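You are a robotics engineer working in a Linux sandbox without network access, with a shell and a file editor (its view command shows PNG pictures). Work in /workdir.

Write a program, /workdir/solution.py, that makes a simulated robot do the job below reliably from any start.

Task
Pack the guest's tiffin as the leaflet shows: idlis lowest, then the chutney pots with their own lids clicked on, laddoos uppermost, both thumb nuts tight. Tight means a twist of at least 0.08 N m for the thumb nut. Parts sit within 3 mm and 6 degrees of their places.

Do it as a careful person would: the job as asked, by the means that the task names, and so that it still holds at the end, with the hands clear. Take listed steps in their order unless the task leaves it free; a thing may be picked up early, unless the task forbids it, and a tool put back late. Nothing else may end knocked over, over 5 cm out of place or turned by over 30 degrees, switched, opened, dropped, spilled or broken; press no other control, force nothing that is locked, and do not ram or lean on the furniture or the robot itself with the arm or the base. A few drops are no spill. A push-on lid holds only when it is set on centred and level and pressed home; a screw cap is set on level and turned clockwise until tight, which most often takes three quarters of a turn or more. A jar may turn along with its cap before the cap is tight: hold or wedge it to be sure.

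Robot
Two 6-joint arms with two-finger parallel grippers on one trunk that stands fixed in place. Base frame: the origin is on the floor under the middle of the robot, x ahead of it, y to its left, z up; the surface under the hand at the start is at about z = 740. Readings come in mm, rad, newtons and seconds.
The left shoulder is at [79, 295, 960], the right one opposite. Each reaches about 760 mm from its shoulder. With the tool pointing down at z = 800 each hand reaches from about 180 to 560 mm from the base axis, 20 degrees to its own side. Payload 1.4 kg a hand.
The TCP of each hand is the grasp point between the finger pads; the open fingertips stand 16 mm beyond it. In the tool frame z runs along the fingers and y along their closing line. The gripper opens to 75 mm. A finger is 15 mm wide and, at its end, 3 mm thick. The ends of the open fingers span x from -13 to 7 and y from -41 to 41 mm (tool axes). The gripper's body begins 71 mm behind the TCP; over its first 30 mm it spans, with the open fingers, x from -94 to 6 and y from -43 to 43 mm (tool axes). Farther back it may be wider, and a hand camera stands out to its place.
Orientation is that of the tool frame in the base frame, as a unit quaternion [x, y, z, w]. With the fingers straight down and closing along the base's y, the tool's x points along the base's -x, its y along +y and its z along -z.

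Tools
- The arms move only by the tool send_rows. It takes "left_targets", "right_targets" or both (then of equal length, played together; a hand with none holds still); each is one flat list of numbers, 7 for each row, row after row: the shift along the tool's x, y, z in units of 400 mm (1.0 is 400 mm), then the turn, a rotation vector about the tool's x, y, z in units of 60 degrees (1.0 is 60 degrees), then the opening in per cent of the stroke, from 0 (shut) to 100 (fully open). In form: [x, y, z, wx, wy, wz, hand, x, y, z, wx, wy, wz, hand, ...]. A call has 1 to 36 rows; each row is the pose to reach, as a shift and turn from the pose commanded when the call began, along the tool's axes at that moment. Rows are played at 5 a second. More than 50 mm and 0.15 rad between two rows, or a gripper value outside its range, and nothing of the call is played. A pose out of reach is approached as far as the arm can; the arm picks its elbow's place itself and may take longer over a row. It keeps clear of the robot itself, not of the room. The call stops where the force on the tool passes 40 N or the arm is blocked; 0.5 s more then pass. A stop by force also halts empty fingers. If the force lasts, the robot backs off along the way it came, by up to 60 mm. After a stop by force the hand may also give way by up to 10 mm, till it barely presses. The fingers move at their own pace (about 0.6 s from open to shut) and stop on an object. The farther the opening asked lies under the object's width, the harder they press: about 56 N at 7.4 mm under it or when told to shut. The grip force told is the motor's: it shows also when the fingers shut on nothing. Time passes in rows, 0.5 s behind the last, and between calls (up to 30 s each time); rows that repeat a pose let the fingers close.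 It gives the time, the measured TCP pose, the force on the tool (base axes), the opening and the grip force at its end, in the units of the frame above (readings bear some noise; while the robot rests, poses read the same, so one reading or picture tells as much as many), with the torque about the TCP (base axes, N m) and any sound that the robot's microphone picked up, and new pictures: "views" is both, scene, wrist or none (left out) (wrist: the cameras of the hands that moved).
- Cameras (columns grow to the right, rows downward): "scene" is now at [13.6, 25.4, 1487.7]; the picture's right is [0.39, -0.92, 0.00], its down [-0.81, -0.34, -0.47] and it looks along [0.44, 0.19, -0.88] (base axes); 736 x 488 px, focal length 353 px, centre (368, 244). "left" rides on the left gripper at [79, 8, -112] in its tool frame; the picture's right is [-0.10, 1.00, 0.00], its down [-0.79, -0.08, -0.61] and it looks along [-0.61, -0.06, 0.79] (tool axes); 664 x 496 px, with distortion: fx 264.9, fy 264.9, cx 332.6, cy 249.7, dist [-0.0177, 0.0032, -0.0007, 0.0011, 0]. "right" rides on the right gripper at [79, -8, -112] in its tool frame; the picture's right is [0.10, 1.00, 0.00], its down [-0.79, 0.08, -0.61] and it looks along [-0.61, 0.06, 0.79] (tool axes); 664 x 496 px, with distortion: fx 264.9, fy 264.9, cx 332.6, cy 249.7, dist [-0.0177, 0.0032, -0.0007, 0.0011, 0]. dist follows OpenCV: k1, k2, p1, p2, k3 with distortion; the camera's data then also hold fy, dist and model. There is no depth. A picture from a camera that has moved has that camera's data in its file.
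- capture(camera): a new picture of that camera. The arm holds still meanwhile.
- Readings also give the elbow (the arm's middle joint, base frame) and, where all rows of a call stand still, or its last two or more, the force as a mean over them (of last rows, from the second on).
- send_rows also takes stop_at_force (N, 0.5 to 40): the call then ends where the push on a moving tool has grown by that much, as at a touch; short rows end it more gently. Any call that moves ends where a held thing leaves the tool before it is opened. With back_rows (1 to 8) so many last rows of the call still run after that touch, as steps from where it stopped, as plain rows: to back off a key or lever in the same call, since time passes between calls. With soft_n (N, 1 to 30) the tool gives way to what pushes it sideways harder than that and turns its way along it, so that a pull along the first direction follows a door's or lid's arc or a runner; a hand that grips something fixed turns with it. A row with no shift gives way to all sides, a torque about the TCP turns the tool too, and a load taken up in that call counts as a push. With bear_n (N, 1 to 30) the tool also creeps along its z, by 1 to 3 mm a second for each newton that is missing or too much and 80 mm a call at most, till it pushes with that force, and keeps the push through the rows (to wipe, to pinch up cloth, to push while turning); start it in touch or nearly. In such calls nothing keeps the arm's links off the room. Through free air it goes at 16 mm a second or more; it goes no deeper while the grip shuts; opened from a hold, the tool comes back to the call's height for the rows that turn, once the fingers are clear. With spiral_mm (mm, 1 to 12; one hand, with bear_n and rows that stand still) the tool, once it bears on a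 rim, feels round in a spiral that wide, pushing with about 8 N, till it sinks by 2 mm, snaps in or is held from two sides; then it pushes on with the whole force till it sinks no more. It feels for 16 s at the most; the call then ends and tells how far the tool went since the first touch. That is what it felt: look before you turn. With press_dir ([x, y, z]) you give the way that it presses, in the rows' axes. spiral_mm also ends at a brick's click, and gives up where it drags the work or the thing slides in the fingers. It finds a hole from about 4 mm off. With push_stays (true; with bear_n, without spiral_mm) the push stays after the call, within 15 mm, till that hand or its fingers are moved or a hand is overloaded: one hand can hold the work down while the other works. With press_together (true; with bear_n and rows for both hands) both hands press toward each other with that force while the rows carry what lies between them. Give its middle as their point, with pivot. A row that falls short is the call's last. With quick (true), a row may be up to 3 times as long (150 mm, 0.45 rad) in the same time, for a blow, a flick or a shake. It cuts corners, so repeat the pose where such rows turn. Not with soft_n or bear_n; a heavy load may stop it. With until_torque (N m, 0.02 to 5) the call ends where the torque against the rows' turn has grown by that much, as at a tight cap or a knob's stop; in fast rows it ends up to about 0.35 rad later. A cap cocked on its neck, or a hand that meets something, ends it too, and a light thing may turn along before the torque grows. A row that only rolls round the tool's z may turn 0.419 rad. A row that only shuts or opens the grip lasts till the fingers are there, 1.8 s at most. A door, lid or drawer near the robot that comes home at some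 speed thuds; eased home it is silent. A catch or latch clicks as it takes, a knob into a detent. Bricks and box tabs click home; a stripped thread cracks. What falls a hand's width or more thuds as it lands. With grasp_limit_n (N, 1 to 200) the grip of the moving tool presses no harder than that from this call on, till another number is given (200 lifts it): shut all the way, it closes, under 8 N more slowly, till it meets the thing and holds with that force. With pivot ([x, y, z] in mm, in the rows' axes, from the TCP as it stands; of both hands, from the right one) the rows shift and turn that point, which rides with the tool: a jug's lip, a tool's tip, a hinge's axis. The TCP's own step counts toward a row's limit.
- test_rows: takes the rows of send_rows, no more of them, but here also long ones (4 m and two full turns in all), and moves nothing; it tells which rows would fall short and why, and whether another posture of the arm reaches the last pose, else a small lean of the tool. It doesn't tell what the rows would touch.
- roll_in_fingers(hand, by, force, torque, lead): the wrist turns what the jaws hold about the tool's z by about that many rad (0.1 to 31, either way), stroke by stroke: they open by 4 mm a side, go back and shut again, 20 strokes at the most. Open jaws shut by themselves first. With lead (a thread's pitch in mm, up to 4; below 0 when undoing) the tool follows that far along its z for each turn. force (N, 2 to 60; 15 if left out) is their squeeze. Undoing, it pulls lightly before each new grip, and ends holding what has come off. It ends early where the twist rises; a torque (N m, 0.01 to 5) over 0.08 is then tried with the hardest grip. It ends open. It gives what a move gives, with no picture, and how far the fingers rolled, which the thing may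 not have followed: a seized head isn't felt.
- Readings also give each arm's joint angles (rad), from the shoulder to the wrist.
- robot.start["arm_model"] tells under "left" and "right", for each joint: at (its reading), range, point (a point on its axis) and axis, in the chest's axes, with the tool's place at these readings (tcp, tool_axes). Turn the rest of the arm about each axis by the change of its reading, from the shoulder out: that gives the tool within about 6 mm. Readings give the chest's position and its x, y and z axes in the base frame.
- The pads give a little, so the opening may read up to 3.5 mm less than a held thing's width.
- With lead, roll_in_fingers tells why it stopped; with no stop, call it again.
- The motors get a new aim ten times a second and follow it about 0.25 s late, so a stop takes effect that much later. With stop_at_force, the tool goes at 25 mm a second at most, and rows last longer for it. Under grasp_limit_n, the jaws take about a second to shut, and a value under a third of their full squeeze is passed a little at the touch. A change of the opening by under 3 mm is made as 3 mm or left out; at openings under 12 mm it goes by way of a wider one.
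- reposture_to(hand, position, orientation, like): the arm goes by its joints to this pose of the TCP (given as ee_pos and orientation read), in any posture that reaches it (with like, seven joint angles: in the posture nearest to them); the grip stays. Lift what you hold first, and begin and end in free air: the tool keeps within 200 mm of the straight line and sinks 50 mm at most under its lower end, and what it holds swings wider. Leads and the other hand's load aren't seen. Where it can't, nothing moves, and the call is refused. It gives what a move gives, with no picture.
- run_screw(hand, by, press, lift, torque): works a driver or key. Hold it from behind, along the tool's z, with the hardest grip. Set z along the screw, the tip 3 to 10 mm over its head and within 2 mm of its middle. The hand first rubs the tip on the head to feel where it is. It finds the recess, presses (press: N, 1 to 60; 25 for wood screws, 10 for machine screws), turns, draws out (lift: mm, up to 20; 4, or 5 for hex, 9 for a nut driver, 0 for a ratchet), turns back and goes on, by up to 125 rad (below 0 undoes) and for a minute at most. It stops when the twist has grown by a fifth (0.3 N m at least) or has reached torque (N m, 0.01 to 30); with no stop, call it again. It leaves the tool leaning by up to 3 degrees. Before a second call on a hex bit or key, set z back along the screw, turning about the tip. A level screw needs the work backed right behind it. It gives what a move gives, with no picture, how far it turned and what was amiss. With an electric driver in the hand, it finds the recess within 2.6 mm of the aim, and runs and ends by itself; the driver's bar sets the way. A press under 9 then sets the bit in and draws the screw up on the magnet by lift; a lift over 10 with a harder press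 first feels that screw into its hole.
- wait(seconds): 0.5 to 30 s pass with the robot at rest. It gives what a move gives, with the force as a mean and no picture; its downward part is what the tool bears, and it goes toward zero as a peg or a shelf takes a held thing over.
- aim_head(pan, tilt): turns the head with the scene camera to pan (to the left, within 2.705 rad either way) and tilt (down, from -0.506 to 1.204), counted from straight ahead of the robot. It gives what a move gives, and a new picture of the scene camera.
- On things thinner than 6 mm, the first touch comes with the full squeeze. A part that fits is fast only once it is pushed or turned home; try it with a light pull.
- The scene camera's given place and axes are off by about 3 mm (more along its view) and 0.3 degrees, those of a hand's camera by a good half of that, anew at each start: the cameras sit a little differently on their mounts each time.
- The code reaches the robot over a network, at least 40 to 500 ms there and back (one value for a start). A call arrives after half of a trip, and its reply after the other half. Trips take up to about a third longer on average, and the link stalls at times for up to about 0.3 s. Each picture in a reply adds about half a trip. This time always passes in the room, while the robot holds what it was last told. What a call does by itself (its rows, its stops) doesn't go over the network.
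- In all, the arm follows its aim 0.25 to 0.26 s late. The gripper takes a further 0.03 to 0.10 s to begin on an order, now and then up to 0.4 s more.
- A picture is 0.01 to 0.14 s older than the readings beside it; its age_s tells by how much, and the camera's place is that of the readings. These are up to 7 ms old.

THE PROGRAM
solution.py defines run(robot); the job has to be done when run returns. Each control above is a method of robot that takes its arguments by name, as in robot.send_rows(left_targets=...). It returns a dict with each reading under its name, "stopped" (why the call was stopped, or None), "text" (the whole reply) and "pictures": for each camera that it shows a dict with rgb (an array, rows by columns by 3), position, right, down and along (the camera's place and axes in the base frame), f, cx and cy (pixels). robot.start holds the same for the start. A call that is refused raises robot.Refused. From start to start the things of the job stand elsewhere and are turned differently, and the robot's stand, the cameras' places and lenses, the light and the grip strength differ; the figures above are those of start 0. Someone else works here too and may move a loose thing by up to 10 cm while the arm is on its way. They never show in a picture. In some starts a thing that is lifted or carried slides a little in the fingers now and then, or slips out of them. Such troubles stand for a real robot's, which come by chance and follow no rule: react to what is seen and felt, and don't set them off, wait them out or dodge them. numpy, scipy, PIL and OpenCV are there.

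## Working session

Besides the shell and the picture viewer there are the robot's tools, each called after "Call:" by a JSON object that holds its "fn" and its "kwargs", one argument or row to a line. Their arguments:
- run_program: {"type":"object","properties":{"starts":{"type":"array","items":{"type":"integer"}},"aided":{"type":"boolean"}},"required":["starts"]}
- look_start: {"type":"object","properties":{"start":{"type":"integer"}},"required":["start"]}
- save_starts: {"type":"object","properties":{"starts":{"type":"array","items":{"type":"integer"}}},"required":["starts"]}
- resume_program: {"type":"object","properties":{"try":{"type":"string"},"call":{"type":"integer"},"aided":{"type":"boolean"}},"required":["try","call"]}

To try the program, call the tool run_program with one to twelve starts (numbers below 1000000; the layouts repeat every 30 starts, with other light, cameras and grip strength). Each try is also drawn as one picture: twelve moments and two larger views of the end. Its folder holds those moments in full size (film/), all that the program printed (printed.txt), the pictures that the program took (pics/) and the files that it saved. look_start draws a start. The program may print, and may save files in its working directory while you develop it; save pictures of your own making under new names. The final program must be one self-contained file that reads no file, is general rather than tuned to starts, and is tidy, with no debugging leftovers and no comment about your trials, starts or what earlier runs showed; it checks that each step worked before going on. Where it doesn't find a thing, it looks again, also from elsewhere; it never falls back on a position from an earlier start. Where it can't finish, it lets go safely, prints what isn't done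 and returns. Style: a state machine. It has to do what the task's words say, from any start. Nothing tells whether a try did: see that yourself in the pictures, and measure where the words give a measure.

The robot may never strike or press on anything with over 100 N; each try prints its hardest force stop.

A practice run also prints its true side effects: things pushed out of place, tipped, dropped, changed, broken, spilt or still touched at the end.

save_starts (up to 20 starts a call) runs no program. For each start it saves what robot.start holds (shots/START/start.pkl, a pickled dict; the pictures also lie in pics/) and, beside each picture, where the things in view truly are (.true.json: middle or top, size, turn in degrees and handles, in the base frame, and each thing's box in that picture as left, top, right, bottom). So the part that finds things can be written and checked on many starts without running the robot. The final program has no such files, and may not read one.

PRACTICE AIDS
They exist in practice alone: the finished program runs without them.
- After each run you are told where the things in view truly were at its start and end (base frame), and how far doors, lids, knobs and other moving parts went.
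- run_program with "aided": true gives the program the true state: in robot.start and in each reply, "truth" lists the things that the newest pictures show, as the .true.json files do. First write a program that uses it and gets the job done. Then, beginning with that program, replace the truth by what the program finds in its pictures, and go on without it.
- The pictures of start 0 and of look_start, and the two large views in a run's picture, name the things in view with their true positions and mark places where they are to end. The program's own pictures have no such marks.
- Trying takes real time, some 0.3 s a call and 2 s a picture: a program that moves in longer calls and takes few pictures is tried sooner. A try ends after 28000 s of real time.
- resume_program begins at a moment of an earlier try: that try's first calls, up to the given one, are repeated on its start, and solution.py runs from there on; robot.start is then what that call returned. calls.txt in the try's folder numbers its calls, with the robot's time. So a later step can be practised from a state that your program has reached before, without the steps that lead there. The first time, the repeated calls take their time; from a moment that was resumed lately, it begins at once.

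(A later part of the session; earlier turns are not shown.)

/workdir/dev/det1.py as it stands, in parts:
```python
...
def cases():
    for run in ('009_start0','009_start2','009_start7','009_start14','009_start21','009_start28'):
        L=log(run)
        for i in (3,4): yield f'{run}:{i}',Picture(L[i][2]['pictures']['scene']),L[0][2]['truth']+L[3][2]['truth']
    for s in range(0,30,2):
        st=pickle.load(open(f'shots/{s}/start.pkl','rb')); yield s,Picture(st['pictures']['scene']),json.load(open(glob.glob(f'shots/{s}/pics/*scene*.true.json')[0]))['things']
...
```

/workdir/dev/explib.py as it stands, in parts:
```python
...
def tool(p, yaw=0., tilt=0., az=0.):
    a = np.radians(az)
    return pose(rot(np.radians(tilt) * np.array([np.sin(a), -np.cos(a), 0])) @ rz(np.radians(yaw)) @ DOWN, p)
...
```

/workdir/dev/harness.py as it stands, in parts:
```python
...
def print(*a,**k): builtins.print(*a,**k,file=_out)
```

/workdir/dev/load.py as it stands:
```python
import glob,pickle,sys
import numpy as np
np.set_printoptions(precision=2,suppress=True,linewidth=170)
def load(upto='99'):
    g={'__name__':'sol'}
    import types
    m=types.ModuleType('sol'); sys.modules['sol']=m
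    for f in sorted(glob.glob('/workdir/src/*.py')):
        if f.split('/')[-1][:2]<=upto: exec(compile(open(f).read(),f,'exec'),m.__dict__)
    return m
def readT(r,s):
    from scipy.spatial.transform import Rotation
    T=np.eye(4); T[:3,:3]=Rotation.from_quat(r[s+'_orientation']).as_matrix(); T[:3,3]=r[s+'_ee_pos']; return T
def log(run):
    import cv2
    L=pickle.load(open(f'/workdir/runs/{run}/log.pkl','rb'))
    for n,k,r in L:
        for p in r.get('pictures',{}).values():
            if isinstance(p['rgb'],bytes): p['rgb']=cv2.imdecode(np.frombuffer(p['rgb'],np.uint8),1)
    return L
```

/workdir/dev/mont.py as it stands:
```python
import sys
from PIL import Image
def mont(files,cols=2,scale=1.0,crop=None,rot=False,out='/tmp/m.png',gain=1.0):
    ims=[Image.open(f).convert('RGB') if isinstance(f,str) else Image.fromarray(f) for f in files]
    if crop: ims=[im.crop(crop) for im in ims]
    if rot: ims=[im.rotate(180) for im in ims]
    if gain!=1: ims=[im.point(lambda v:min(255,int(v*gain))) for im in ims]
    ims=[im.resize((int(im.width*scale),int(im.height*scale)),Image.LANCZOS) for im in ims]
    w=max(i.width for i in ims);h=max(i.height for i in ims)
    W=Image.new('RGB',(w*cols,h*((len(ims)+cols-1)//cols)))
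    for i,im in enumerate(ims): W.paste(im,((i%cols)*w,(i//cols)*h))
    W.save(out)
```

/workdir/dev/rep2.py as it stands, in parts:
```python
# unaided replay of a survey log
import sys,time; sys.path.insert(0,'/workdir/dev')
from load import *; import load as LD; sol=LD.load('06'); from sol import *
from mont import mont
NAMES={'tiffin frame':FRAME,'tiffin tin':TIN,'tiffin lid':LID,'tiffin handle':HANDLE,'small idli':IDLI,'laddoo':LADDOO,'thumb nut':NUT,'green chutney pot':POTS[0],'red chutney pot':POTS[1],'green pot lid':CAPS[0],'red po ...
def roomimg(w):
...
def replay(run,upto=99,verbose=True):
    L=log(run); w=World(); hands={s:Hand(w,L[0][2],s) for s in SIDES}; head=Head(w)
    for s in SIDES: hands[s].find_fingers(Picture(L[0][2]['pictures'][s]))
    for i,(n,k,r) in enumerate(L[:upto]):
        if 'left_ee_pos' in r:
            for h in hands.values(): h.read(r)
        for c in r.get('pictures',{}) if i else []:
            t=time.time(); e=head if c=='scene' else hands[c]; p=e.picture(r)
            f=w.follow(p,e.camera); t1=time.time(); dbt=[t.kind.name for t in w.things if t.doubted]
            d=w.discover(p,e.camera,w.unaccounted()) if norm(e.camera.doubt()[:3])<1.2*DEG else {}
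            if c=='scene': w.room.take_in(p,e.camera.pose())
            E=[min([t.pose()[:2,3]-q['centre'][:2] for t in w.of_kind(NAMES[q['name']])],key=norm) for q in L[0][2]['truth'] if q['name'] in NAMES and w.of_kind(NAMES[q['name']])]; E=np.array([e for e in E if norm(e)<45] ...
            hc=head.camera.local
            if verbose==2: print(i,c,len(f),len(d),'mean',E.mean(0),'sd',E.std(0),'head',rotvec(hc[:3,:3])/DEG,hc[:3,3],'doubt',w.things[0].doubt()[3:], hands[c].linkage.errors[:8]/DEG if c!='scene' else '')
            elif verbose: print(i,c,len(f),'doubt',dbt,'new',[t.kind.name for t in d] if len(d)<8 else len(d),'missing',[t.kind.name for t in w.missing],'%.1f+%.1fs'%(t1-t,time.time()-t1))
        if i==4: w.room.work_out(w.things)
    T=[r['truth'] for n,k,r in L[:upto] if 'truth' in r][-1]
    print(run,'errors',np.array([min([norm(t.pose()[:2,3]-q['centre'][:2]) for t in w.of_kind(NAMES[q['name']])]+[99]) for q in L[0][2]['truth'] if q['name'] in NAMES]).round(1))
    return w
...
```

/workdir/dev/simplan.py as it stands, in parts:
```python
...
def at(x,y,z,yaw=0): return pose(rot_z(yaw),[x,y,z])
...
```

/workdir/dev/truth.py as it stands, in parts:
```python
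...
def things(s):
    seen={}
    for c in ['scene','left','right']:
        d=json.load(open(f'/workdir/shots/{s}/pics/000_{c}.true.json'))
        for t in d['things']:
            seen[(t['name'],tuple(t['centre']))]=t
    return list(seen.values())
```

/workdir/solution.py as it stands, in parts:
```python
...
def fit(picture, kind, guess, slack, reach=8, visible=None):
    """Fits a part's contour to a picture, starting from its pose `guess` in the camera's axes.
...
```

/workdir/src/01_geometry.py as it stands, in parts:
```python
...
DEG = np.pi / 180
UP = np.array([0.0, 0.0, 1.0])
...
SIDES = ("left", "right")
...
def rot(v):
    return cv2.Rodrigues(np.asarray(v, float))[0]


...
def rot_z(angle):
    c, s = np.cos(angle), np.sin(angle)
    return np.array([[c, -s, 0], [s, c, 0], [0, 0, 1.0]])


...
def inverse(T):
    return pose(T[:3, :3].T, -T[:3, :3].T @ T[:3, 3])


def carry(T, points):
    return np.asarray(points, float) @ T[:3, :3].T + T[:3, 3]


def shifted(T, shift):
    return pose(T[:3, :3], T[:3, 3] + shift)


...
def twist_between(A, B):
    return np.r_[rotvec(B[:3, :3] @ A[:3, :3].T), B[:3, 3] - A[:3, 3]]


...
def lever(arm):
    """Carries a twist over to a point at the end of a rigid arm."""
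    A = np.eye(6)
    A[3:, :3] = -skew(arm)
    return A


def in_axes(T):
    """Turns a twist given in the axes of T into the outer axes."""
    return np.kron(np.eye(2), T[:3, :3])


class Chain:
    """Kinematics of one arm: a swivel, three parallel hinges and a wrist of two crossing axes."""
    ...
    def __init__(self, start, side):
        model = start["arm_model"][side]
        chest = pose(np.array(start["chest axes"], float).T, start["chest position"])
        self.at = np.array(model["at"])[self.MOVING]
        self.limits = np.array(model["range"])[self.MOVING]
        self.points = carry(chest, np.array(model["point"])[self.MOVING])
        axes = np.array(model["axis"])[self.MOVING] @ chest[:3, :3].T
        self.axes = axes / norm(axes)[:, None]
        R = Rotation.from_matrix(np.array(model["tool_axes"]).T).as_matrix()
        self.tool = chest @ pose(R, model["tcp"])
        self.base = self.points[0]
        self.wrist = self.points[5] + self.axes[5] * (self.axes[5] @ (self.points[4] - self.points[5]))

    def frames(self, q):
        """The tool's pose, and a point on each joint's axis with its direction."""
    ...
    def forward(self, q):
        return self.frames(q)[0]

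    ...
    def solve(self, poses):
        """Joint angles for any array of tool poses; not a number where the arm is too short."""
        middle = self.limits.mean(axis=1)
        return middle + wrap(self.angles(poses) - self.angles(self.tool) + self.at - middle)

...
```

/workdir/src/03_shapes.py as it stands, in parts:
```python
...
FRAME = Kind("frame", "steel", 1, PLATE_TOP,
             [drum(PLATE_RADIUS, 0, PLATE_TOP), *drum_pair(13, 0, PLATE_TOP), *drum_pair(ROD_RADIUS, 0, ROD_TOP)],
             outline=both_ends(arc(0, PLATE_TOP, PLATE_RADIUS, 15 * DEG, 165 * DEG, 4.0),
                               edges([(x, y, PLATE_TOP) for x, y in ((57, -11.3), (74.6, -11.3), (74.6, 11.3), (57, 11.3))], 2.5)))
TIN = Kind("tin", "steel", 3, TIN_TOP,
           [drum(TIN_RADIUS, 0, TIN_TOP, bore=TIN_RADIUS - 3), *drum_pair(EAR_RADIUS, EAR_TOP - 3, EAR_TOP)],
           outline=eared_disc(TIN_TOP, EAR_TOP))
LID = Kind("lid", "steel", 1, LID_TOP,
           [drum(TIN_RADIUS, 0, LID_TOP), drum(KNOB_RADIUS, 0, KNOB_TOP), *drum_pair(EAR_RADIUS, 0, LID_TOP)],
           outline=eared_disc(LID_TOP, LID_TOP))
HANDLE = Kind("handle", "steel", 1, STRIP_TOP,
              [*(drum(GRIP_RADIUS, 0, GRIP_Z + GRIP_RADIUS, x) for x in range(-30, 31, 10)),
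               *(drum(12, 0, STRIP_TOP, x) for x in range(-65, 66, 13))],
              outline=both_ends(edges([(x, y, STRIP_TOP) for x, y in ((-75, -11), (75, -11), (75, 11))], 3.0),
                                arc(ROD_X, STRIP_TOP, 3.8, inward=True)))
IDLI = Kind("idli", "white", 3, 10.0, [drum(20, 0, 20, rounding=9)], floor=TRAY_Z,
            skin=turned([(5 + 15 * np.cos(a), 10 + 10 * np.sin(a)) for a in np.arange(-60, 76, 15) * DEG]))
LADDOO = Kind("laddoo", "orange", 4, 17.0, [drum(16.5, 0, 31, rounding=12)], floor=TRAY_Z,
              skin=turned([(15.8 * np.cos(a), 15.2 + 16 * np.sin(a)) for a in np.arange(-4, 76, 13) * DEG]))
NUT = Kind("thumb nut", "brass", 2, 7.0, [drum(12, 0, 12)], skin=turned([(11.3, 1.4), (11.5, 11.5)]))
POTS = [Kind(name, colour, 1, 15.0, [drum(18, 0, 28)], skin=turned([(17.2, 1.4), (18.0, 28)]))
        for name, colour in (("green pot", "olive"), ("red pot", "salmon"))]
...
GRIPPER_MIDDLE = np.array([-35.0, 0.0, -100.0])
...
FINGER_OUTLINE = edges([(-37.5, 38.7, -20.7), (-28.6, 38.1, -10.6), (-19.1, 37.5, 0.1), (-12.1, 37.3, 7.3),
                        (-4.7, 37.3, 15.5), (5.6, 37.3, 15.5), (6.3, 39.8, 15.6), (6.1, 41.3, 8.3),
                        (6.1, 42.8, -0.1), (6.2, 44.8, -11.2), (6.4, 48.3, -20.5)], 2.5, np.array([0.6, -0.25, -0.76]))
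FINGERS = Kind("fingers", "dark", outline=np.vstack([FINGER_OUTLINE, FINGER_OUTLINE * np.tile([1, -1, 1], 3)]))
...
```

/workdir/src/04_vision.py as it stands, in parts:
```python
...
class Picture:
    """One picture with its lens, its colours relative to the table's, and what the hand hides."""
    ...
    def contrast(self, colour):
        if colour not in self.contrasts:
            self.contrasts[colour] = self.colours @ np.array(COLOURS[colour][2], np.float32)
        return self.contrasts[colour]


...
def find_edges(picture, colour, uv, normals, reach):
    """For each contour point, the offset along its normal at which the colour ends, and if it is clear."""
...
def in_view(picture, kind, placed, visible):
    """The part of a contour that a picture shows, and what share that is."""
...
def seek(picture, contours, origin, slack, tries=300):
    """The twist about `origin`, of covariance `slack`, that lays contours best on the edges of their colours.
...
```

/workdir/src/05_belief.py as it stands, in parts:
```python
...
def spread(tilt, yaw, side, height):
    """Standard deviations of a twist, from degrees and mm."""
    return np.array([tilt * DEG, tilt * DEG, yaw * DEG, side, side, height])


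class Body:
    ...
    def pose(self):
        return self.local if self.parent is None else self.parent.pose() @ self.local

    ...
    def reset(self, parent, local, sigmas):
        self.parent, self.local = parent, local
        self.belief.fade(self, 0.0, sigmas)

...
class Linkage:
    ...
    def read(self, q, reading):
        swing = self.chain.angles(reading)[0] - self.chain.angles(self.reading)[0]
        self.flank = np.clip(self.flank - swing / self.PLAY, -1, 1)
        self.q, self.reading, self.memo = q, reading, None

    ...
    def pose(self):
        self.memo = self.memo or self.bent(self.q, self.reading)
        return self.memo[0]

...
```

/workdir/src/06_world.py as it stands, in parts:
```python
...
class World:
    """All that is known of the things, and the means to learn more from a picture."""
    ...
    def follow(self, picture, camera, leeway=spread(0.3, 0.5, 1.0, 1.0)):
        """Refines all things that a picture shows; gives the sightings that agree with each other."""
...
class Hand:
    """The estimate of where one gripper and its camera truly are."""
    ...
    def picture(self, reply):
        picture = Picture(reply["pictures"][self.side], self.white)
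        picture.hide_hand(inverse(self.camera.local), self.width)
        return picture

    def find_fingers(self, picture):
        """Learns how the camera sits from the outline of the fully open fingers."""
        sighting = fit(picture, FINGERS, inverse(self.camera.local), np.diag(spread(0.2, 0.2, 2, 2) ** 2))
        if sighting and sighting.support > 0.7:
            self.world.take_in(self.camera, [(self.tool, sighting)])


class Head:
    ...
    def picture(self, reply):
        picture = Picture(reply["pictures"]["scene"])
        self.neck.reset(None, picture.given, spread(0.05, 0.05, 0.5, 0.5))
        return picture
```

```bash
cd /workdir && cat > dev/gp_data.py <<'EOF'
# collects sightings (truth-anchored) for arm model comparison
import sys,time; sys.path.insert(0,'/workdir/dev')
from load import *; import load as LD; sol=LD.load('06'); from sol import *
NAMES={'tiffin frame':FRAME,'tiffin tin':TIN,'tiffin lid':LID,'tiffin handle':HANDLE,'small idli':IDLI,'laddoo':LADDOO,'thumb nut':NUT,'green chutney pot':POTS[0],'red chutney pot':POTS[1]}
def collect(run,upto):
    L=log(run); w=World(); hands={s:Hand(w,L[0][2],s) for s in SIDES}; out=[]; fing={}
    for q in L[0][2]['truth']:
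        if q['name'] in NAMES:
            k=NAMES[q['name']]; th=[t for t in w.missing if t.kind is k][0]; w.missing.remove(th); w.things.append(th)
            th.reset(None,pose(rot_z(q['yaw']*DEG),[*q['centre'][:2],k.floor]),spread(.1,.3,.3,.2)); th.true=th.local
    for s in SIDES:
        h=hands[s]; h.mount0=h.camera.local; p=Picture(L[0][2]['pictures'][s]); f=fit(p,FINGERS,inverse(h.camera.local),np.diag(spread(0.2,0.2,2,2)**2)); fing[s]=(f.placed,f.root,f.pull); h.find_fingers(p)
    hist={s:[hands[s].chain.at] for s in SIDES}
    for i,(n,k,r) in enumerate(L[:upto]):
        if 'left_ee_pos' in r:
            for s,h in hands.items():
                h.read(r); q=h.chain.solve(h.linkage.reading)
                if np.abs(q-hist[s][-1]).max()>0.002: hist[s].append(q)
        for c in r.get('pictures',{}) if i else []:
            if c=='scene': continue
            h=hands[c]; p=h.picture(r); f=w.follow(p,h.camera)
            out.append(dict(side=c,i=i,q=h.linkage.q,hist=list(hist[c]),reading=h.linkage.reading,lens=h.camera.pose(),tool=h.tool.pose(),sight=[(w.things.index(t),s.placed,s.root,s.pull) for t,s in f.items()]))
    return dict(pics=out,things=[(t.kind.name,t.true) for t in w.things],start={k:L[0][2][k] for k in ('arm_model','chest axes','chest position')},mount0={s:hands[s].mount0 for s in SIDES},fing=fing,err={s:hands[s].linkage.errors for s in SIDES})
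D={r:collect(r,u) for r,u in [('009_start0',99),('009_start2',99),('009_start7',99),('009_start14',99),('009_start21',99),('009_start28',99),('013_start28',32)]}
pickle.dump(D,open('/tmp/gp.pkl','wb')); print({r:[len(p['sight']) for p in d['pics']] for r,d in D.items()})
EOF
python3 dev/gp_data.py
cat > dev/gp.py <<'EOF'
import sys,time; sys.path.insert(0,'/workdir/dev')
from load import *; import load as LD; sol=LD.load('06'); from sol import *
import scipy.linalg as sl
D=pickle.load(open('/tmp/gp.pkl','rb'))
def bases(ch,p):
    """dict group -> 6 x n twists (about camera origin, world axes)"""
    T,pts,ax=ch.frames(p['q']); c=p['lens'][:3,3]; q=p['q']
    Jq=np.c_[ax,np.cross(ax,c-pts)].T; B={}
    for j in range(6): B['off%d'%j]=Jq[:,[j]]*DEG
    Lb=lever(c-ch.base); B['lean']=Lb[:,:2]*DEG; B['basexy']=Lb[:,3:5]; B['basez']=Lb[:,5:]
    out=np.cross(ax[1],UP); out*=np.sign(out@(T[:3,3]-ch.base))
    B['leanout']=Lb[:,:3]@np.cross(UP,out)[:,None]*DEG; B['leanside']=Lb[:,:3]@out[:,None]*DEG
    g=carry(T,GRIPPER_MIDDLE); mom=np.cross(g-ch.base,-UP)/300; B['flex']=(Lb[:,:3]@mom)[:,None]*DEG
    loads=np.sum(np.cross(g-pts,-UP)*ax,axis=1)/300
    for j in range(1,5): B['sag%d'%j]=Jq[:,[j]]*loads[j]*DEG
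    B['sagE']=Jq[:,[1]]*(np.cross(pts[2]-pts[1],-UP)@ax[1]/300)*DEG
    B['gain']=Jq*(q-ch.at)*DEG; B['ecc']=np.c_[Jq*np.sin(q),Jq*np.cos(q)]*DEG; B['ecc2']=np.c_[Jq*np.sin(2*q),Jq*np.cos(2*q)]*DEG
    d=np.zeros(6)
    for a,b in zip(p['hist'],p['hist'][1:]): d=np.clip(d-(b-a)/(0.12*DEG),-1,1)
    for j in range(6): B['play%d'%j]=Jq[:,[j]]*d[j]*DEG
    B['gsign']=(Jq*np.sign(loads))[:,3:]*DEG
    tw=[];tr=[];ln=[]
    for j in range(1,6):
        a=ax[j-1]; e1=np.cross(ax[j],a); 
        R=np.eye(3)
        for k in range(j): R=R@rot(ch.axes[k]*(q[k]-ch.at[k]))
        L=lever(c-pts[j]); tw.append(L[:,:3]@R*DEG); tr.append(L[:,3:]@R); v=pts[j]-pts[j-1]; ln.append((L[:,3:]@v/250)[:,None])
    B['twist']=np.hstack(tw); B['trans']=np.hstack(tr); B['len']=np.hstack(ln)
    Lt=lever(c-T[:3,3])@in_axes(T); B['toolR']=Lt[:,:3]*DEG; B['toolT']=Lt[:,3:]
    return B
def build(d):
    ch={s:Chain(d['start'],s) for s in SIDES}; cols={}; rows=[]; 
    def add(row,key,M): cols.setdefault(key,M.shape[1]); row[key]=row.get(key,0)+M
    for s in SIDES:
        Z,root,pull=d['fing'][s]; Z0=inverse(d['mount0'][s]); row={}
        Jm=-root@lever(Z0[:3,3]); add(row,('camR',s),Jm[:,:3]*DEG); add(row,('camT',s),Jm[:,3:]); rows.append((row,pull-root@twist_between(Z,Z0)))
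    for n,p in enumerate(d['pics']):
        s=p['side']; c=ch[s]; lens=p['lens']; 
        # linearise about the EKF's joint offsets
        e=np.r_[d['err'][s][:6]]; p2=dict(p); p2['q']=p['q']+e
        nom=c.forward(p['q']+e)@inverse(c.forward(p['q']))@p['reading']@d['mount0'][s]
        B=bases(c,p2); delta=twist_between(nom,lens)+sum(B['off%d'%j][:,0]*e[j]/DEG for j in range(6))
        for k,Z,root,pull in p['sight']:
            name,T=d['things'][k]; A=root@in_axes(lens).T; Lv=lever(T[:3,3]-lens[:3,3]); row={}
            for g,M in B.items(): add(row,(g,s),-A@Lv@M)
            M=-A@Lv@in_axes(lens); add(row,('camR',s),M[:,:3]*DEG); add(row,('camT',s),M[:,3:])
            M=-A@Lv@lever(lens[:3,3]-p['tool'][:3,3]); add(row,('wR',n),M[:,:3]*DEG); add(row,('wT',n),M[:,3:])
            add(row,('thing',k),A*spread(.1,.3 if name in('tin','lid','frame','handle') else 10,.3,.2))
            add(row,('focal',s),root[:,5:6]*Z[2,3]/100)
            add(row,('sT',len(rows)),root[:,3:5]*Z[2,3]/265); add(row,('sZ',len(rows)),root[:,3:]@Z[:3,3:]/100)
            add(row,('kindz',name),A[:,5:6]); add(row,('kinds',name),root[:,3:]@Z[:3,3:]/100)
            rows.append((row,pull-root@twist_between(Z,inverse(lens)@T)-A@Lv@delta))
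    y=np.concatenate([r[1] for r in rows]); off={}; o=0
    for k,n in cols.items(): off[k]=o; o+=n
    H=np.zeros((len(y),o)); i=0
    for row,b in rows:
        for k,M in row.items(): H[i:i+len(b),off[k]:off[k]+cols[k]]=M
        i+=len(b)
    grp=np.array([k[0] for k,n in cols.items() for _ in range(n)]); own=[k[1] for k,n in cols.items() for _ in range(n)]
    return H.T@H,H.T@y,y@y,len(y),grp,own
S=[build(d) for d in D.values()]
groups=sorted(set(S[0][4]))
sig={g:0.3 for g in groups}; sig['thing']=1
for it in range(60):   # MacKay updates
    num={g:0 for g in groups}; den=dict(num); ll=0; chi=0; N=0; mus=[]
    for A,b,yy,n,grp,own in S:
        s=np.array([sig[g] for g in grp]); M=A*np.outer(s,s)+np.eye(len(s)); c=sl.cho_factor(M); C=sl.cho_solve(c,np.eye(len(s))); m=C@(b*s)
        chi+=yy-m@(b*s); N+=n; ll+=yy-m@(b*s)+2*np.log(np.diag(c[0])).sum(); mus.append(m*s)
        for g in groups: k=grp==g; num[g]+=np.sum((m[k]*s[k])**2); den[g]+=np.sum(1-np.diag(C)[k])
    for g in groups:
        if g!='thing': sig[g]=max(np.sqrt(num[g]/max(den[g],1e-9)),1e-3)
print('ll',ll,'chi/N',chi/N,N); print({str(g):round(float(v),3) for g,v in sig.items()})
for g in groups:
    if sig[g]>0.02 and g not in('thing','wR','wT','sT','sZ','kindz','kinds'):
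        V=np.array([mu[(s[4]==g)&(np.array([o==side for o in s[5]]))] for mu,s in zip(mus,S) for side in SIDES]); print(g,'L',V[::2].mean(0),'R',V[1::2].mean(0),'sd',V.std(0))
for g in ('kindz','kinds'):
    print(g,{k:np.round(np.mean([mu[(s[4]==g)&(np.array([o==k for o in s[5]]))].sum() for mu,s in zip(mus,S)]),2).item() for k in set(n for n,T in D['009_start0']['things'])})
EOF
time python3 dev/gp.py
```

```text
Traceback (most recent call last):
  File "/workdir/dev/gp_data.py", line 24, in <module>
    D={r:collect(r,u) for r,u in [('009_start0',99),('009_start2',99),('009_start7',99),('009_start14',99),('009_start21',99),('009_start28',99),('013_start28',32)]}
         ~~~~~~~^^^^^
  File "/workdir/dev/gp_data.py", line 12, in collect
    h=hands[s]; h.mount0=h.camera.local; p=Picture(L[0][2]['pictures'][s]); f=fit(p,FINGERS,inverse(h.camera.local),np.diag(spread(0.2,0.2,2,2)**2)); fing[s]=(f.placed,f.root,f.pull); h.find_fingers(p)
                                                                                                                                                               ^^^^^^^^
AttributeError: 'NoneType' object has no attribute 'placed'
Traceback (most recent call last):
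  File "/workdir/dev/gp.py", line 4, in <module>
    D=pickle.load(open('/tmp/gp.pkl','rb'))
                  ~~~~^^^^^^^^^^^^^^^^^^^^
FileNotFoundError: [Errno 2] No such file or directory: '/tmp/gp.pkl'

real	0m0.788s
user	0m0.730s
sys	0m0.096s
```

```bash
cd /workdir && python3 - <<'EOF'
import sys,time; sys.path.insert(0,'/workdir/dev')
from load import *; import load as LD; sol=LD.load('06'); from sol import *
for s in range(0,30,2):
    st=pickle.load(open(f'shots/{s}/start.pkl','rb')); w=World(); o=''
    for side in SIDES:
        h=Hand(w,st,side); p=Picture(st['pictures'][side]); Z=inverse(h.camera.local); f=fit(p,FINGERS,Z,np.diag(spread(0.2,0.2,2,2)**2))
        o+=str((round(f.support,2),twist_between(Z,f.placed)[3:]) if f else None)+str(p.white)
    print(s,o)
EOF
```

```text
0 None[0.84 0.88 0.78]None[1.04 1.06 0.94]
2 None[1.   1.   0.94]None[1.24 1.2  1.08]
4 None[1.   1.   0.91]None[1.05 1.09 1.02]
6 None[0.96 0.94 0.85]None[0.81 0.8  0.75]
8 None[0.98 0.99 0.9 ]None[1.03 1.07 0.99]
10 None[0.96 0.93 0.85]None[0.55 0.6  0.58]
12 None[1.12 1.07 0.98]None[1.24 1.25 1.19]
14 None[0.86 0.92 0.87]None[0.92 0.95 0.86]
16 None[0.94 0.93 0.84]None[1.08 1.07 1.03]
18 None[1.1  1.13 1.07]None[1.08 1.07 0.98]
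20 None[1.2  1.24 1.14]None[1.2  1.25 1.15]
22 None[1.01 0.95 0.82]None[1.04 1.07 0.98]
24 None[1.02 0.98 0.85]None[0.88 0.89 0.79]
26 None[1.08 1.   0.86]None[1.21 1.2  1.11]
28 None[1.14 1.18 1.09]None[1.17 1.25 1.15]
```

```bash
cd /workdir && python3 - <<'EOF'
import sys,time; sys.path.insert(0,'/workdir/dev')
from load import *; import load as LD; sol=LD.load('06'); from sol import *
st=pickle.load(open(f'shots/0/start.pkl','rb')); w=World(); side='left'
h=Hand(w,st,side); p=Picture(st['pictures'][side]); Z=inverse(h.camera.local); print(Z)
pts,uv,n,seen=in_view(p,FINGERS,Z,None); print(len(pts),seen,uv[:3])
print(seek(p,[('dark',carry(Z,pts),n)],Z[:3,3],np.diag(spread(0.2,0.2,2,2)**2),150))
print(h.chain.tool, st['left_ee_pos'],st['arm_model']['left']['tcp'])
EOF
sed -n '/^def fit/,/^# The table/p' src/04_vision.py
```

```text
[[ -0.1    1.     0.    -0.48]
 [ -0.79  -0.08  -0.61  -5.68]
 [ -0.61  -0.06   0.79 136.33]
 [  0.     0.     0.     1.  ]]
72 1.0 [[410.75 310.15]
 [409.92 305.02]
 [409.1  299.92]]
[ 0.   -0.   -0.   -2.19  0.75 -1.16]
[[ -1.    -0.     0.01 324.99]
 [ -0.     1.    -0.01 225.27]
 [ -0.01  -0.01  -1.   963.3 ]
 [  0.     0.     0.     1.  ]] [324.9, 225.3, 963.3] [324.9, 225.3, 3.2]
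def fit(picture, kind, guess, slack, visible=None):
    """Fits a part's contour to a picture, starting from its pose `guess` in the camera's axes.

    slack is the covariance of that guess as a twist; visible tells which points nothing hides.
    """
    if guess[2, 3] < 40:
        return None
    points, uv, normals, seen = in_view(picture, kind, guess, visible)
    if len(points) < 12:
        return None
    some = slice(None, None, 1 + len(points) // 50)
    start = seek(picture, [(kind.colour, carry(guess, points[some]), normals[some])], guess[:3, 3], slack, 150)
    placed, firmness = nudged(guess, start), np.linalg.inv(slack)
    for window, tolerance in ((4, 3.0), (3, 2.0), (2, 1.4), (2, 1.2)):
        points, uv, normals, seen = in_view(picture, kind, placed, visible)
        if len(points) < 12:
            return None
        offsets, clear = find_edges(picture, kind.colour, uv, normals, window)
        at = carry(placed, points)
        slopes = np.stack([np.sum((picture.project(at + 0.1 * e) - uv) * normals, axis=1) / 0.1
                           for e in np.eye(3)], axis=1)
        J = np.c_[np.cross(at - placed[:3, 3], slopes), slopes, np.ones(len(at))]
        prior = np.pad(firmness, (0, 1))
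        prior[6, 6] = 1 / 0.3 ** 2
        back = np.r_[twist_between(placed, guess), 0]
        step = np.zeros(7)
        for limit in (2 * tolerance, 1.4 * tolerance, tolerance):
            weights = clear * np.clip(1 - ((offsets - J @ step) / limit) ** 2, 0, 1) ** 2 / 0.5 ** 2
            step = np.linalg.solve(J.T @ (J * weights[:, None]) + prior, J.T @ (weights * offsets) + prior @ back)
        placed = nudged(placed, step[:6])
    misfit = offsets - J[:, :6] @ step[:6] - np.clip(step[6], -0.5, 0.5)
    good = clear & (np.abs(misfit) < 0.9)
    if good.sum() < 10:
        return None
    # Errors that all points share (blur, a slightly wrong model) bound what a contour can tell.
    shared = np.c_[0.3 * J[:, 6], 0.15 * normals, 0.5 * DEG * J[:, :3], 0.15 * J[:, 3:6]]
    root_weights = np.sqrt(weights)[:, None]
    A, B = np.c_[J[:, :6], offsets - J[:, :6] @ step[:6]] * root_weights, shared * root_weights
    normal = A.T @ A - A.T @ B @ np.linalg.solve(B.T @ B + np.eye(B.shape[1]), B.T @ A)
    values, vectors = np.linalg.eigh(normal[:6, :6])
    keep = values > 1e-3
    root = (vectors[:, keep] * np.sqrt(values[keep])).T
    pull = vectors[:, keep].T @ normal[:6, 6] / np.sqrt(values[keep])
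    fill = likeness(sample(picture.colours, uv - 2 * normals), kind.colour).mean()
    return Sighting(kind, placed, root, pull, seen, good.mean(), fill, np.sqrt(np.mean(misfit[good] ** 2)))


# The table's plan, in square cells.
```

```bash
cd /workdir && python3 - <<'EOF'
import sys,time; sys.path.insert(0,'/workdir/dev')
from load import *; import load as LD; sol=LD.load('06'); from sol import *
st=pickle.load(open(f'shots/0/start.pkl','rb')); w=World(); side='left'
h=Hand(w,st,side); p=Picture(st['pictures'][side]); Z=inverse(h.camera.local)
Z=shifted(Z,[-2.19,.75,-1.16])
pts,uv,n,seen=in_view(p,FINGERS,Z,None)
print(find_edges(p,'dark',uv,n,4)); print(sol.COLOURS['dark'], p.contrast('dark').shape)
EOF
```

```text
(array([ 2.62,  1.91,  1.05, -4.08, -2.78,  1.68,  0.71,  1.89, -0.26, -2.61,  2.77, -3.93, -4.25, -3.75, -1.47,  3.76, -1.69, -0.16,  2.74,  1.25,  1.17,  1.66,  2.63,
       -1.34,  1.25,  0.19,  1.99,  2.77,  3.53,  4.06, -2.31, -2.42, -0.46,  2.15,  3.3 , -1.35, -2.5 , -3.75, -3.75,  1.02, -1.77, -2.76, -0.69, -2.56, -2.4 , -2.27,
       -2.41,  2.32, -2.4 , -2.47, -2.48, -2.5 , -3.75, -1.96, -1.52,  1.82, -1.02,  1.74, -3.75, -4.25, -4.25,  2.36,  1.77,  1.98,  1.87,  2.26,  2.11,  1.85, -3.75,
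       -0.42,  1.08, -3.46]), array([False, False, False, False, False, False, False, False, False, False, False, False, False, False, False, False, False,  True, False, False, False, False, False,
       False, False, False, False, False, False, False, False, False, False, False, False, False, False, False, False, False, False, False, False, False, False, False,
       False, False, False, False, False, False, False, False, False, False, False,  True, False, False, False, False, False, False, False, False, False, False, False,
       False, False, False]))
(None, None, (-0.1, -0.1, -0.1)) (496, 664)
```

```bash
cd /workdir && python3 - <<'EOF'
import sys,time; sys.path.insert(0,'/workdir/dev')
from load import *; import load as LD; sol=LD.load('06'); from sol import *
from mont import mont
st=pickle.load(open(f'shots/0/start.pkl','rb')); w=World(); side='left'
h=Hand(w,st,side); p=Picture(st['pictures'][side]); Z=inverse(h.camera.local)
pts,uv,n,seen=in_view(p,FINGERS,Z,None); im=p.rgb.astype(np.uint8).copy()
for a in uv: cv2.circle(im,tuple(a.astype(int)),1,(255,0,0))
mont([im],cols=1); print(FINGER_OUTLINE[:3])
EOF
grep -n "FINGER_OUTLINE\|def edges" -A1 src/03_shapes.py | head -20
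```

```text
[[-36.61  38.64 -19.69   0.22   0.95  -0.14   0.66  -0.04   0.75]
 [-34.83  38.52 -17.67   0.22   0.95  -0.14   0.66  -0.04   0.75]
 [-33.05  38.4  -15.65   0.22   0.95  -0.14   0.66  -0.04   0.75]]
21:def edges(corners, spacing, facing=UP):
22-    """The same for straight edges that have the part on their left when seen from `facing`."""
--
124:FINGER_OUTLINE = edges([(-37.5, 38.7, -20.7), (-28.6, 38.1, -10.6), (-19.1, 37.5, 0.1), (-12.1, 37.3, 7.3),
125-                        (-4.7, 37.3, 15.5), (5.6, 37.3, 15.5), (6.3, 39.8, 15.6), (6.1, 41.3, 8.3),
--
127:FINGERS = Kind("fingers", "dark", outline=np.vstack([FINGER_OUTLINE, FINGER_OUTLINE * np.tile([1, -1, 1], 3)]))
128-
```

View /tmp/m.png

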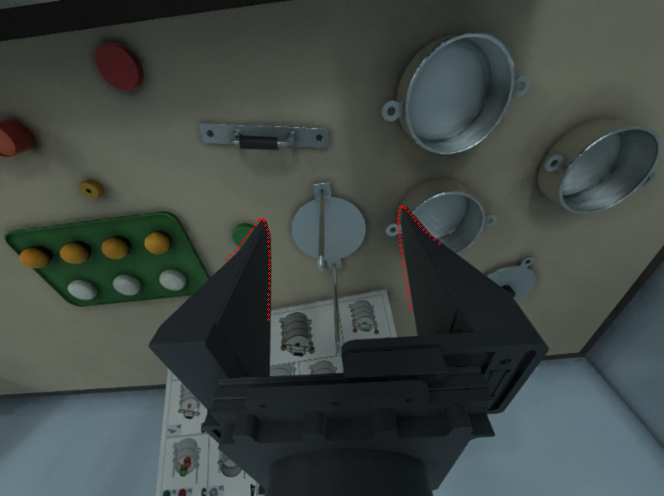

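```bash
cd /workdir && sed -i 's/2.5, np.array(\[0.6, -0.25, -0.76\]))/2.5, np.array([-0.6, 0.25, 0.76]))/' src/03_shapes.py && python3 - <<'EOF'
import sys,time; sys.path.insert(0,'/workdir/dev')
from load import *; import load as LD; sol=LD.load('06'); from sol import *
V=[]
for s in range(0,30):
    st=pickle.load(open(f'shots/{s}/start.pkl','rb')); w=World(); o=''
    for side in SIDES:
        h=Hand(w,st,side); p=Picture(st['pictures'][side]); Z=inverse(h.camera.local); f=fit(p,FINGERS,Z,np.diag(spread(0.2,0.2,2,2)**2))
        V.append([f.support,f.scatter,*twist_between(Z,f.placed)[3:]] if f else [0]*5)
V=np.array(V); print(np.sort(V[:,0])); print(V[::2].mean(0),V[1::2].mean(0),V.std(0))
EOF
python3 dev/gp_data.py; time python3 dev/gp.py
```

```text
[0.75 0.75 0.76 0.81 0.82 0.82 0.82 0.83 0.85 0.85 0.85 0.85 0.86 0.86 0.86 0.86 0.88 0.88 0.88 0.9  0.9  0.92 0.92 0.92 0.93 0.93 0.93 0.94 0.94 0.96 0.96 0.97 0.97
 0.97 0.97 0.97 0.97 0.99 0.99 0.99 0.99 0.99 0.99 0.99 0.99 0.99 0.99 0.99 0.99 0.99 1.   1.   1.   1.   1.   1.   1.   1.   1.   1.  ]
[ 0.96  0.15 -0.26 -0.29  0.17] [ 0.9   0.14 -0.13  0.34 -0.64] [0.07 0.02 1.12 1.03 1.7 ]
{'009_start0': [8, 3, 5, 13, 7, 8, 10, 5, 3, 1, 11, 9, 10, 15, 6, 10, 7, 9, 7, 6, 8, 9], '009_start2': [7, 1, 4, 9, 11, 4, 10, 4, 3, 1, 7, 9, 5, 9, 14, 4, 5, 10], '009_start7': [9, 0, 2, 8, 3, 4, 6, 3, 0, 0, 0, 9, 12, 12, 13, 10, 10, 5, 7, 6, 8, 10], '009_start14': [9, 2, 4, 13, 8, 10, 12, 6, 2, 2, 0, 10, 10, 9, 14, 9, 7, 7, 5, 9, 7, 4], '009_start21': [6, 2, 4, 11, 8, 8, 11, 10, 2, 2, 2, 12, 7, 9, 14, 3, 8, 7, 6, 9, 8, 8, 5, 7], '009_start28': [11, 2, 5, 15, 6, 11, 12, 9, 3, 9, 1, 4, 12, 10, 9, 14, 5, 10, 5, 3, 9, 8, 7, 5], '013_start28': [12, 8, 9, 10, 13, 8, 3, 4, 6, 11, 10, 10]}
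ll 7688.609462340964 chi/N 0.697236874161569 6286
{'basexy': 7.997, 'basez': 1.639, 'camR': 0.039, 'camT': 1.188, 'ecc': 0.018, 'ecc2': 0.005, 'flex': 0.001, 'focal': 0.002, 'gain': 0.022, 'gsign': 0.03, 'kinds': 0.609, 'kindz': 0.513, 'lean': 0.567, 'leanout': 0.002, 'leanside': 0.056, 'len': 0.056, 'off0': 0.558, 'off1': 0.354, 'off2': 0.347, 'off3': 2.55, 'off4': 1.819, 'off5': 2.085, 'play0': 0.103, 'play1': 0.024, 'play2': 0.001, 'play3': 0.06, 'play4': 0.045, 'play5': 0.01, 'sT': 0.001, 'sZ': 0.01, 'sag1': 0.388, 'sag2': 0.001, 'sag3': 1.063, 'sag4': 0.024, 'sagE': 0.113, 'thing': 1.0, 'toolR': 0.136, 'toolT': 0.115, 'trans': 0.218, 'twist': 0.027, 'wR': 0.069, 'wT': 0.284}
basexy L [-5.97  1.26] R [1.43 1.35] sd [10.67  2.57]
basez L [0.89] R [0.79] sd [1.]
camR L [-0.01  0.   -0.  ] R [-0.01  0.01  0.  ] sd [0.01 0.01 0.  ]
camT L [ 0.18 -0.54 -1.03] R [ 0.68 -0.43  0.85] sd [1.   0.86 1.37]
gain L [ 0.  0. -0. -0. -0. -0.] R [ 0.    0.   -0.   -0.   -0.   -0.01] sd [0.   0.   0.   0.   0.   0.01]
gsign L [0.01 0.   0.01] R [0.02 0.   0.01] sd [0.02 0.02 0.01]
lean L [ 0.02 -0.72] R [ 0.   -0.66] sd [0.14 0.35]
leanside L [-0.01] R [0.01] sd [0.02]
len L [ 0. -0.  0. -0. -0.] R [ 0. -0. -0. -0. -0.] sd [0. 0. 0. 0. 0.]
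off0 L [-0.08] R [0.46] sd [0.52]
off1 L [0.07] R [0.14] sd [0.24]
off2 L [0.04] R [0.19] sd [0.25]
off3 L [-1.52] R [0.03] sd [2.43]
off4 L [-0.43] R [1.42] sd [1.75]
off5 L [0.49] R [-0.45] sd [2.08]
play0 L [0.11] R [0.09] sd [0.01]
play1 L [0.] R [0.01] sd [0.01]
play3 L [0.03] R [0.06] sd [0.03]
play4 L [-0.03] R [0.03] sd [0.04]
sag1 L [0.42] R [0.28] sd [0.08]
sag3 L [0.9] R [1.01] sd [0.25]
sag4 L [0.] R [0.] sd [0.]
sagE L [0.04] R [0.04] sd [0.02]
toolR L [-0.02 -0.07 -0.03] R [-0.06 -0.12 -0.03] sd [0.09 0.09 0.02]
toolT L [ 0.01  0.02 -0.01] R [ 0.02  0.03 -0.02] sd [0.02 0.02 0.01]
trans L [-0.    0.02  0.02  0.    0.02 -0.03  0.03  0.02 -0.01  0.01  0.02  0.04  0.01  0.02  0.04] R [-0.02  0.03  0.01 -0.    0.02 -0.07 -0.03  0.03 -0.02  0.02  0.02  0.06  0.02  0.02  0.06] sd [0.03 0.04 0.02 0.03 0.04 0.04 0.06 0.03 0.02 0.05 0.03 0.03 0.04 0.03 0.02]
twist L [-0. -0.  0. -0. -0. -0.  0. -0. -0.  0.  0. -0. -0. -0.  0.] R [ 0. -0.  0. -0. -0. -0. -0.  0.  0. -0.  0. -0. -0.  0.  0.] sd [0.   0.   0.   0.01 0.   0.   0.01 0.   0.01 0.   0.   0.   0.   0.   0.  ]
kindz {'lid': 0.13, 'frame': -0.57, 'idli': -0.54, 'green pot': 0.32, 'laddoo': -0.29, 'handle': 0.14, 'tin': -0.04, 'red pot': 0.57, 'thumb nut': 0.11}
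kinds {'lid': 0.72, 'frame': 0.46, 'idli': 0.78, 'green pot': 0.02, 'laddoo': 0.27, 'handle': 0.34, 'tin': 0.54, 'red pot': -0.25, 'thumb nut': 0.21}
real	0m57.259s
user	1m33.126s
sys	0m1.638s
```

```bash
cd /workdir && cat >> dev/gp.py <<'EOF'
for r,mu,s in zip(D,mus,S):
    for side in SIDES:
        o=np.array([o==side for o in s[5]]); print(r,side,*[mu[(s[4]==g)&o] for g in ('basexy','basez','lean','off0','off1','off2','off3','off4','off5','sag1','sag3')], Chain(D[r]['start'],side).base, D[r]['start']['chest position'])
EOF
sed -i 's/range(60)/range(25)/' dev/gp.py; OMP_NUM_THREADS=1 python3 dev/gp.py | tail -14
```

```text
009_start0 left [11.83 -1.78] [-0.93] [ 0.12 -0.86] [0.22] [0.2] [0.13] [2.69] [0.95] [0.16] [0.46] [1.23] [ 60.12 300.08 919.2 ] [0.0, 0.1, 960.1]
009_start0 right [14.79  1.69] [-0.4] [-0.15 -0.81] [-0.48] [0.27] [0.48] [2.96] [-0.88] [-1.51] [0.28] [1.58] [  59.88 -299.92  919.2 ] [0.0, 0.1, 960.1]
009_start2 left [-2.91  2.99] [0.8] [ 0.04 -1.16] [0.07] [0.21] [0.48] [-1.32] [0.15] [4.72] [0.46] [1.02] [ 60.22 300.08 919.1 ] [0.1, 0.1, 960.0]
009_start2 right [-7.03  5.26] [0.1] [-0.01 -0.71] [0.88] [0.01] [0.05] [-1.64] [3.4] [-1.74] [0.18] [0.64] [  59.98 -299.92  919.1 ] [0.1, 0.1, 960.0]
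009_start7 left [-25.91   1.3 ] [2.59] [0.19 0.2 ] [0.31] [-0.5] [-0.38] [-5.82] [-0.06] [-1.27] [0.4] [0.71] [ 60.12 299.98 919.1 ] [0.0, -0.0, 960.0]
009_start7 right [ 3.39 -5.51] [1.42] [-0.19 -0.59] [-0.22] [0.34] [-0.04] [0.64] [-1.66] [3.28] [0.29] [0.91] [  59.88 -300.02  919.1 ] [0.0, -0.0, 960.0]
009_start14 left [-9.4  4.3] [1.18] [ 0.12 -0.66] [-0.52] [-0.01] [0.12] [-2.33] [-1.97] [2.85] [0.38] [0.99] [ 60.12 299.98 919.1 ] [-0.0, -0.0, 960.0]
009_start14 right [11.49  1.88] [1.19] [-0.08 -0.89] [0.43] [0.34] [0.5] [2.16] [1.08] [-2.41] [0.35] [0.84] [  59.88 -300.02  919.1 ] [-0.0, -0.0, 960.0]
009_start21 left [-5.34  2.55] [0.9] [-0.01 -0.95] [-0.52] [0.19] [0.04] [-1.4] [-2.01] [-0.57] [0.5] [0.66] [ 60.22 299.78 919.1 ] [0.1, -0.2, 960.0]
009_start21 right [7.9  1.45] [1.19] [ 0.19 -0.  ] [0.81] [-0.08] [-0.11] [1.95] [2.6] [1.15] [0.25] [1.] [  59.98 -300.22  919.1 ] [0.1, -0.2, 960.0]
009_start28 left [-4.99 -0.31] [1.25] [-0.17 -0.81] [-0.07] [0.2] [-0.03] [-1.23] [0.] [-1.16] [0.43] [0.81] [ 60.02 299.98 918.9 ] [-0.1, 0.0, 959.8]
009_start28 right [-10.44   2.77] [2.06] [ 0.13 -0.75] [0.87] [0.09] [0.36] [-3.01] [2.67] [-1.01] [0.31] [0.75] [  59.78 -300.02  918.9 ] [-0.1, 0.0, 959.8]
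013_start28 left [-4.82 -0.33] [0.08] [-0.17 -0.82] [-0.04] [0.08] [-0.06] [-1.17] [-0.09] [-1.24] [0.38] [0.7] [ 60.02 299.98 918.9 ] [-0.1, 0.0, 959.8]
013_start28 right [-9.83  2.01] [-0.41] [ 0.13 -0.87] [0.91] [-0.07] [0.08] [-2.77] [2.65] [-0.97] [0.35] [1.1] [  59.78 -300.02  918.9 ] [-0.1, 0.0, 959.8]
```

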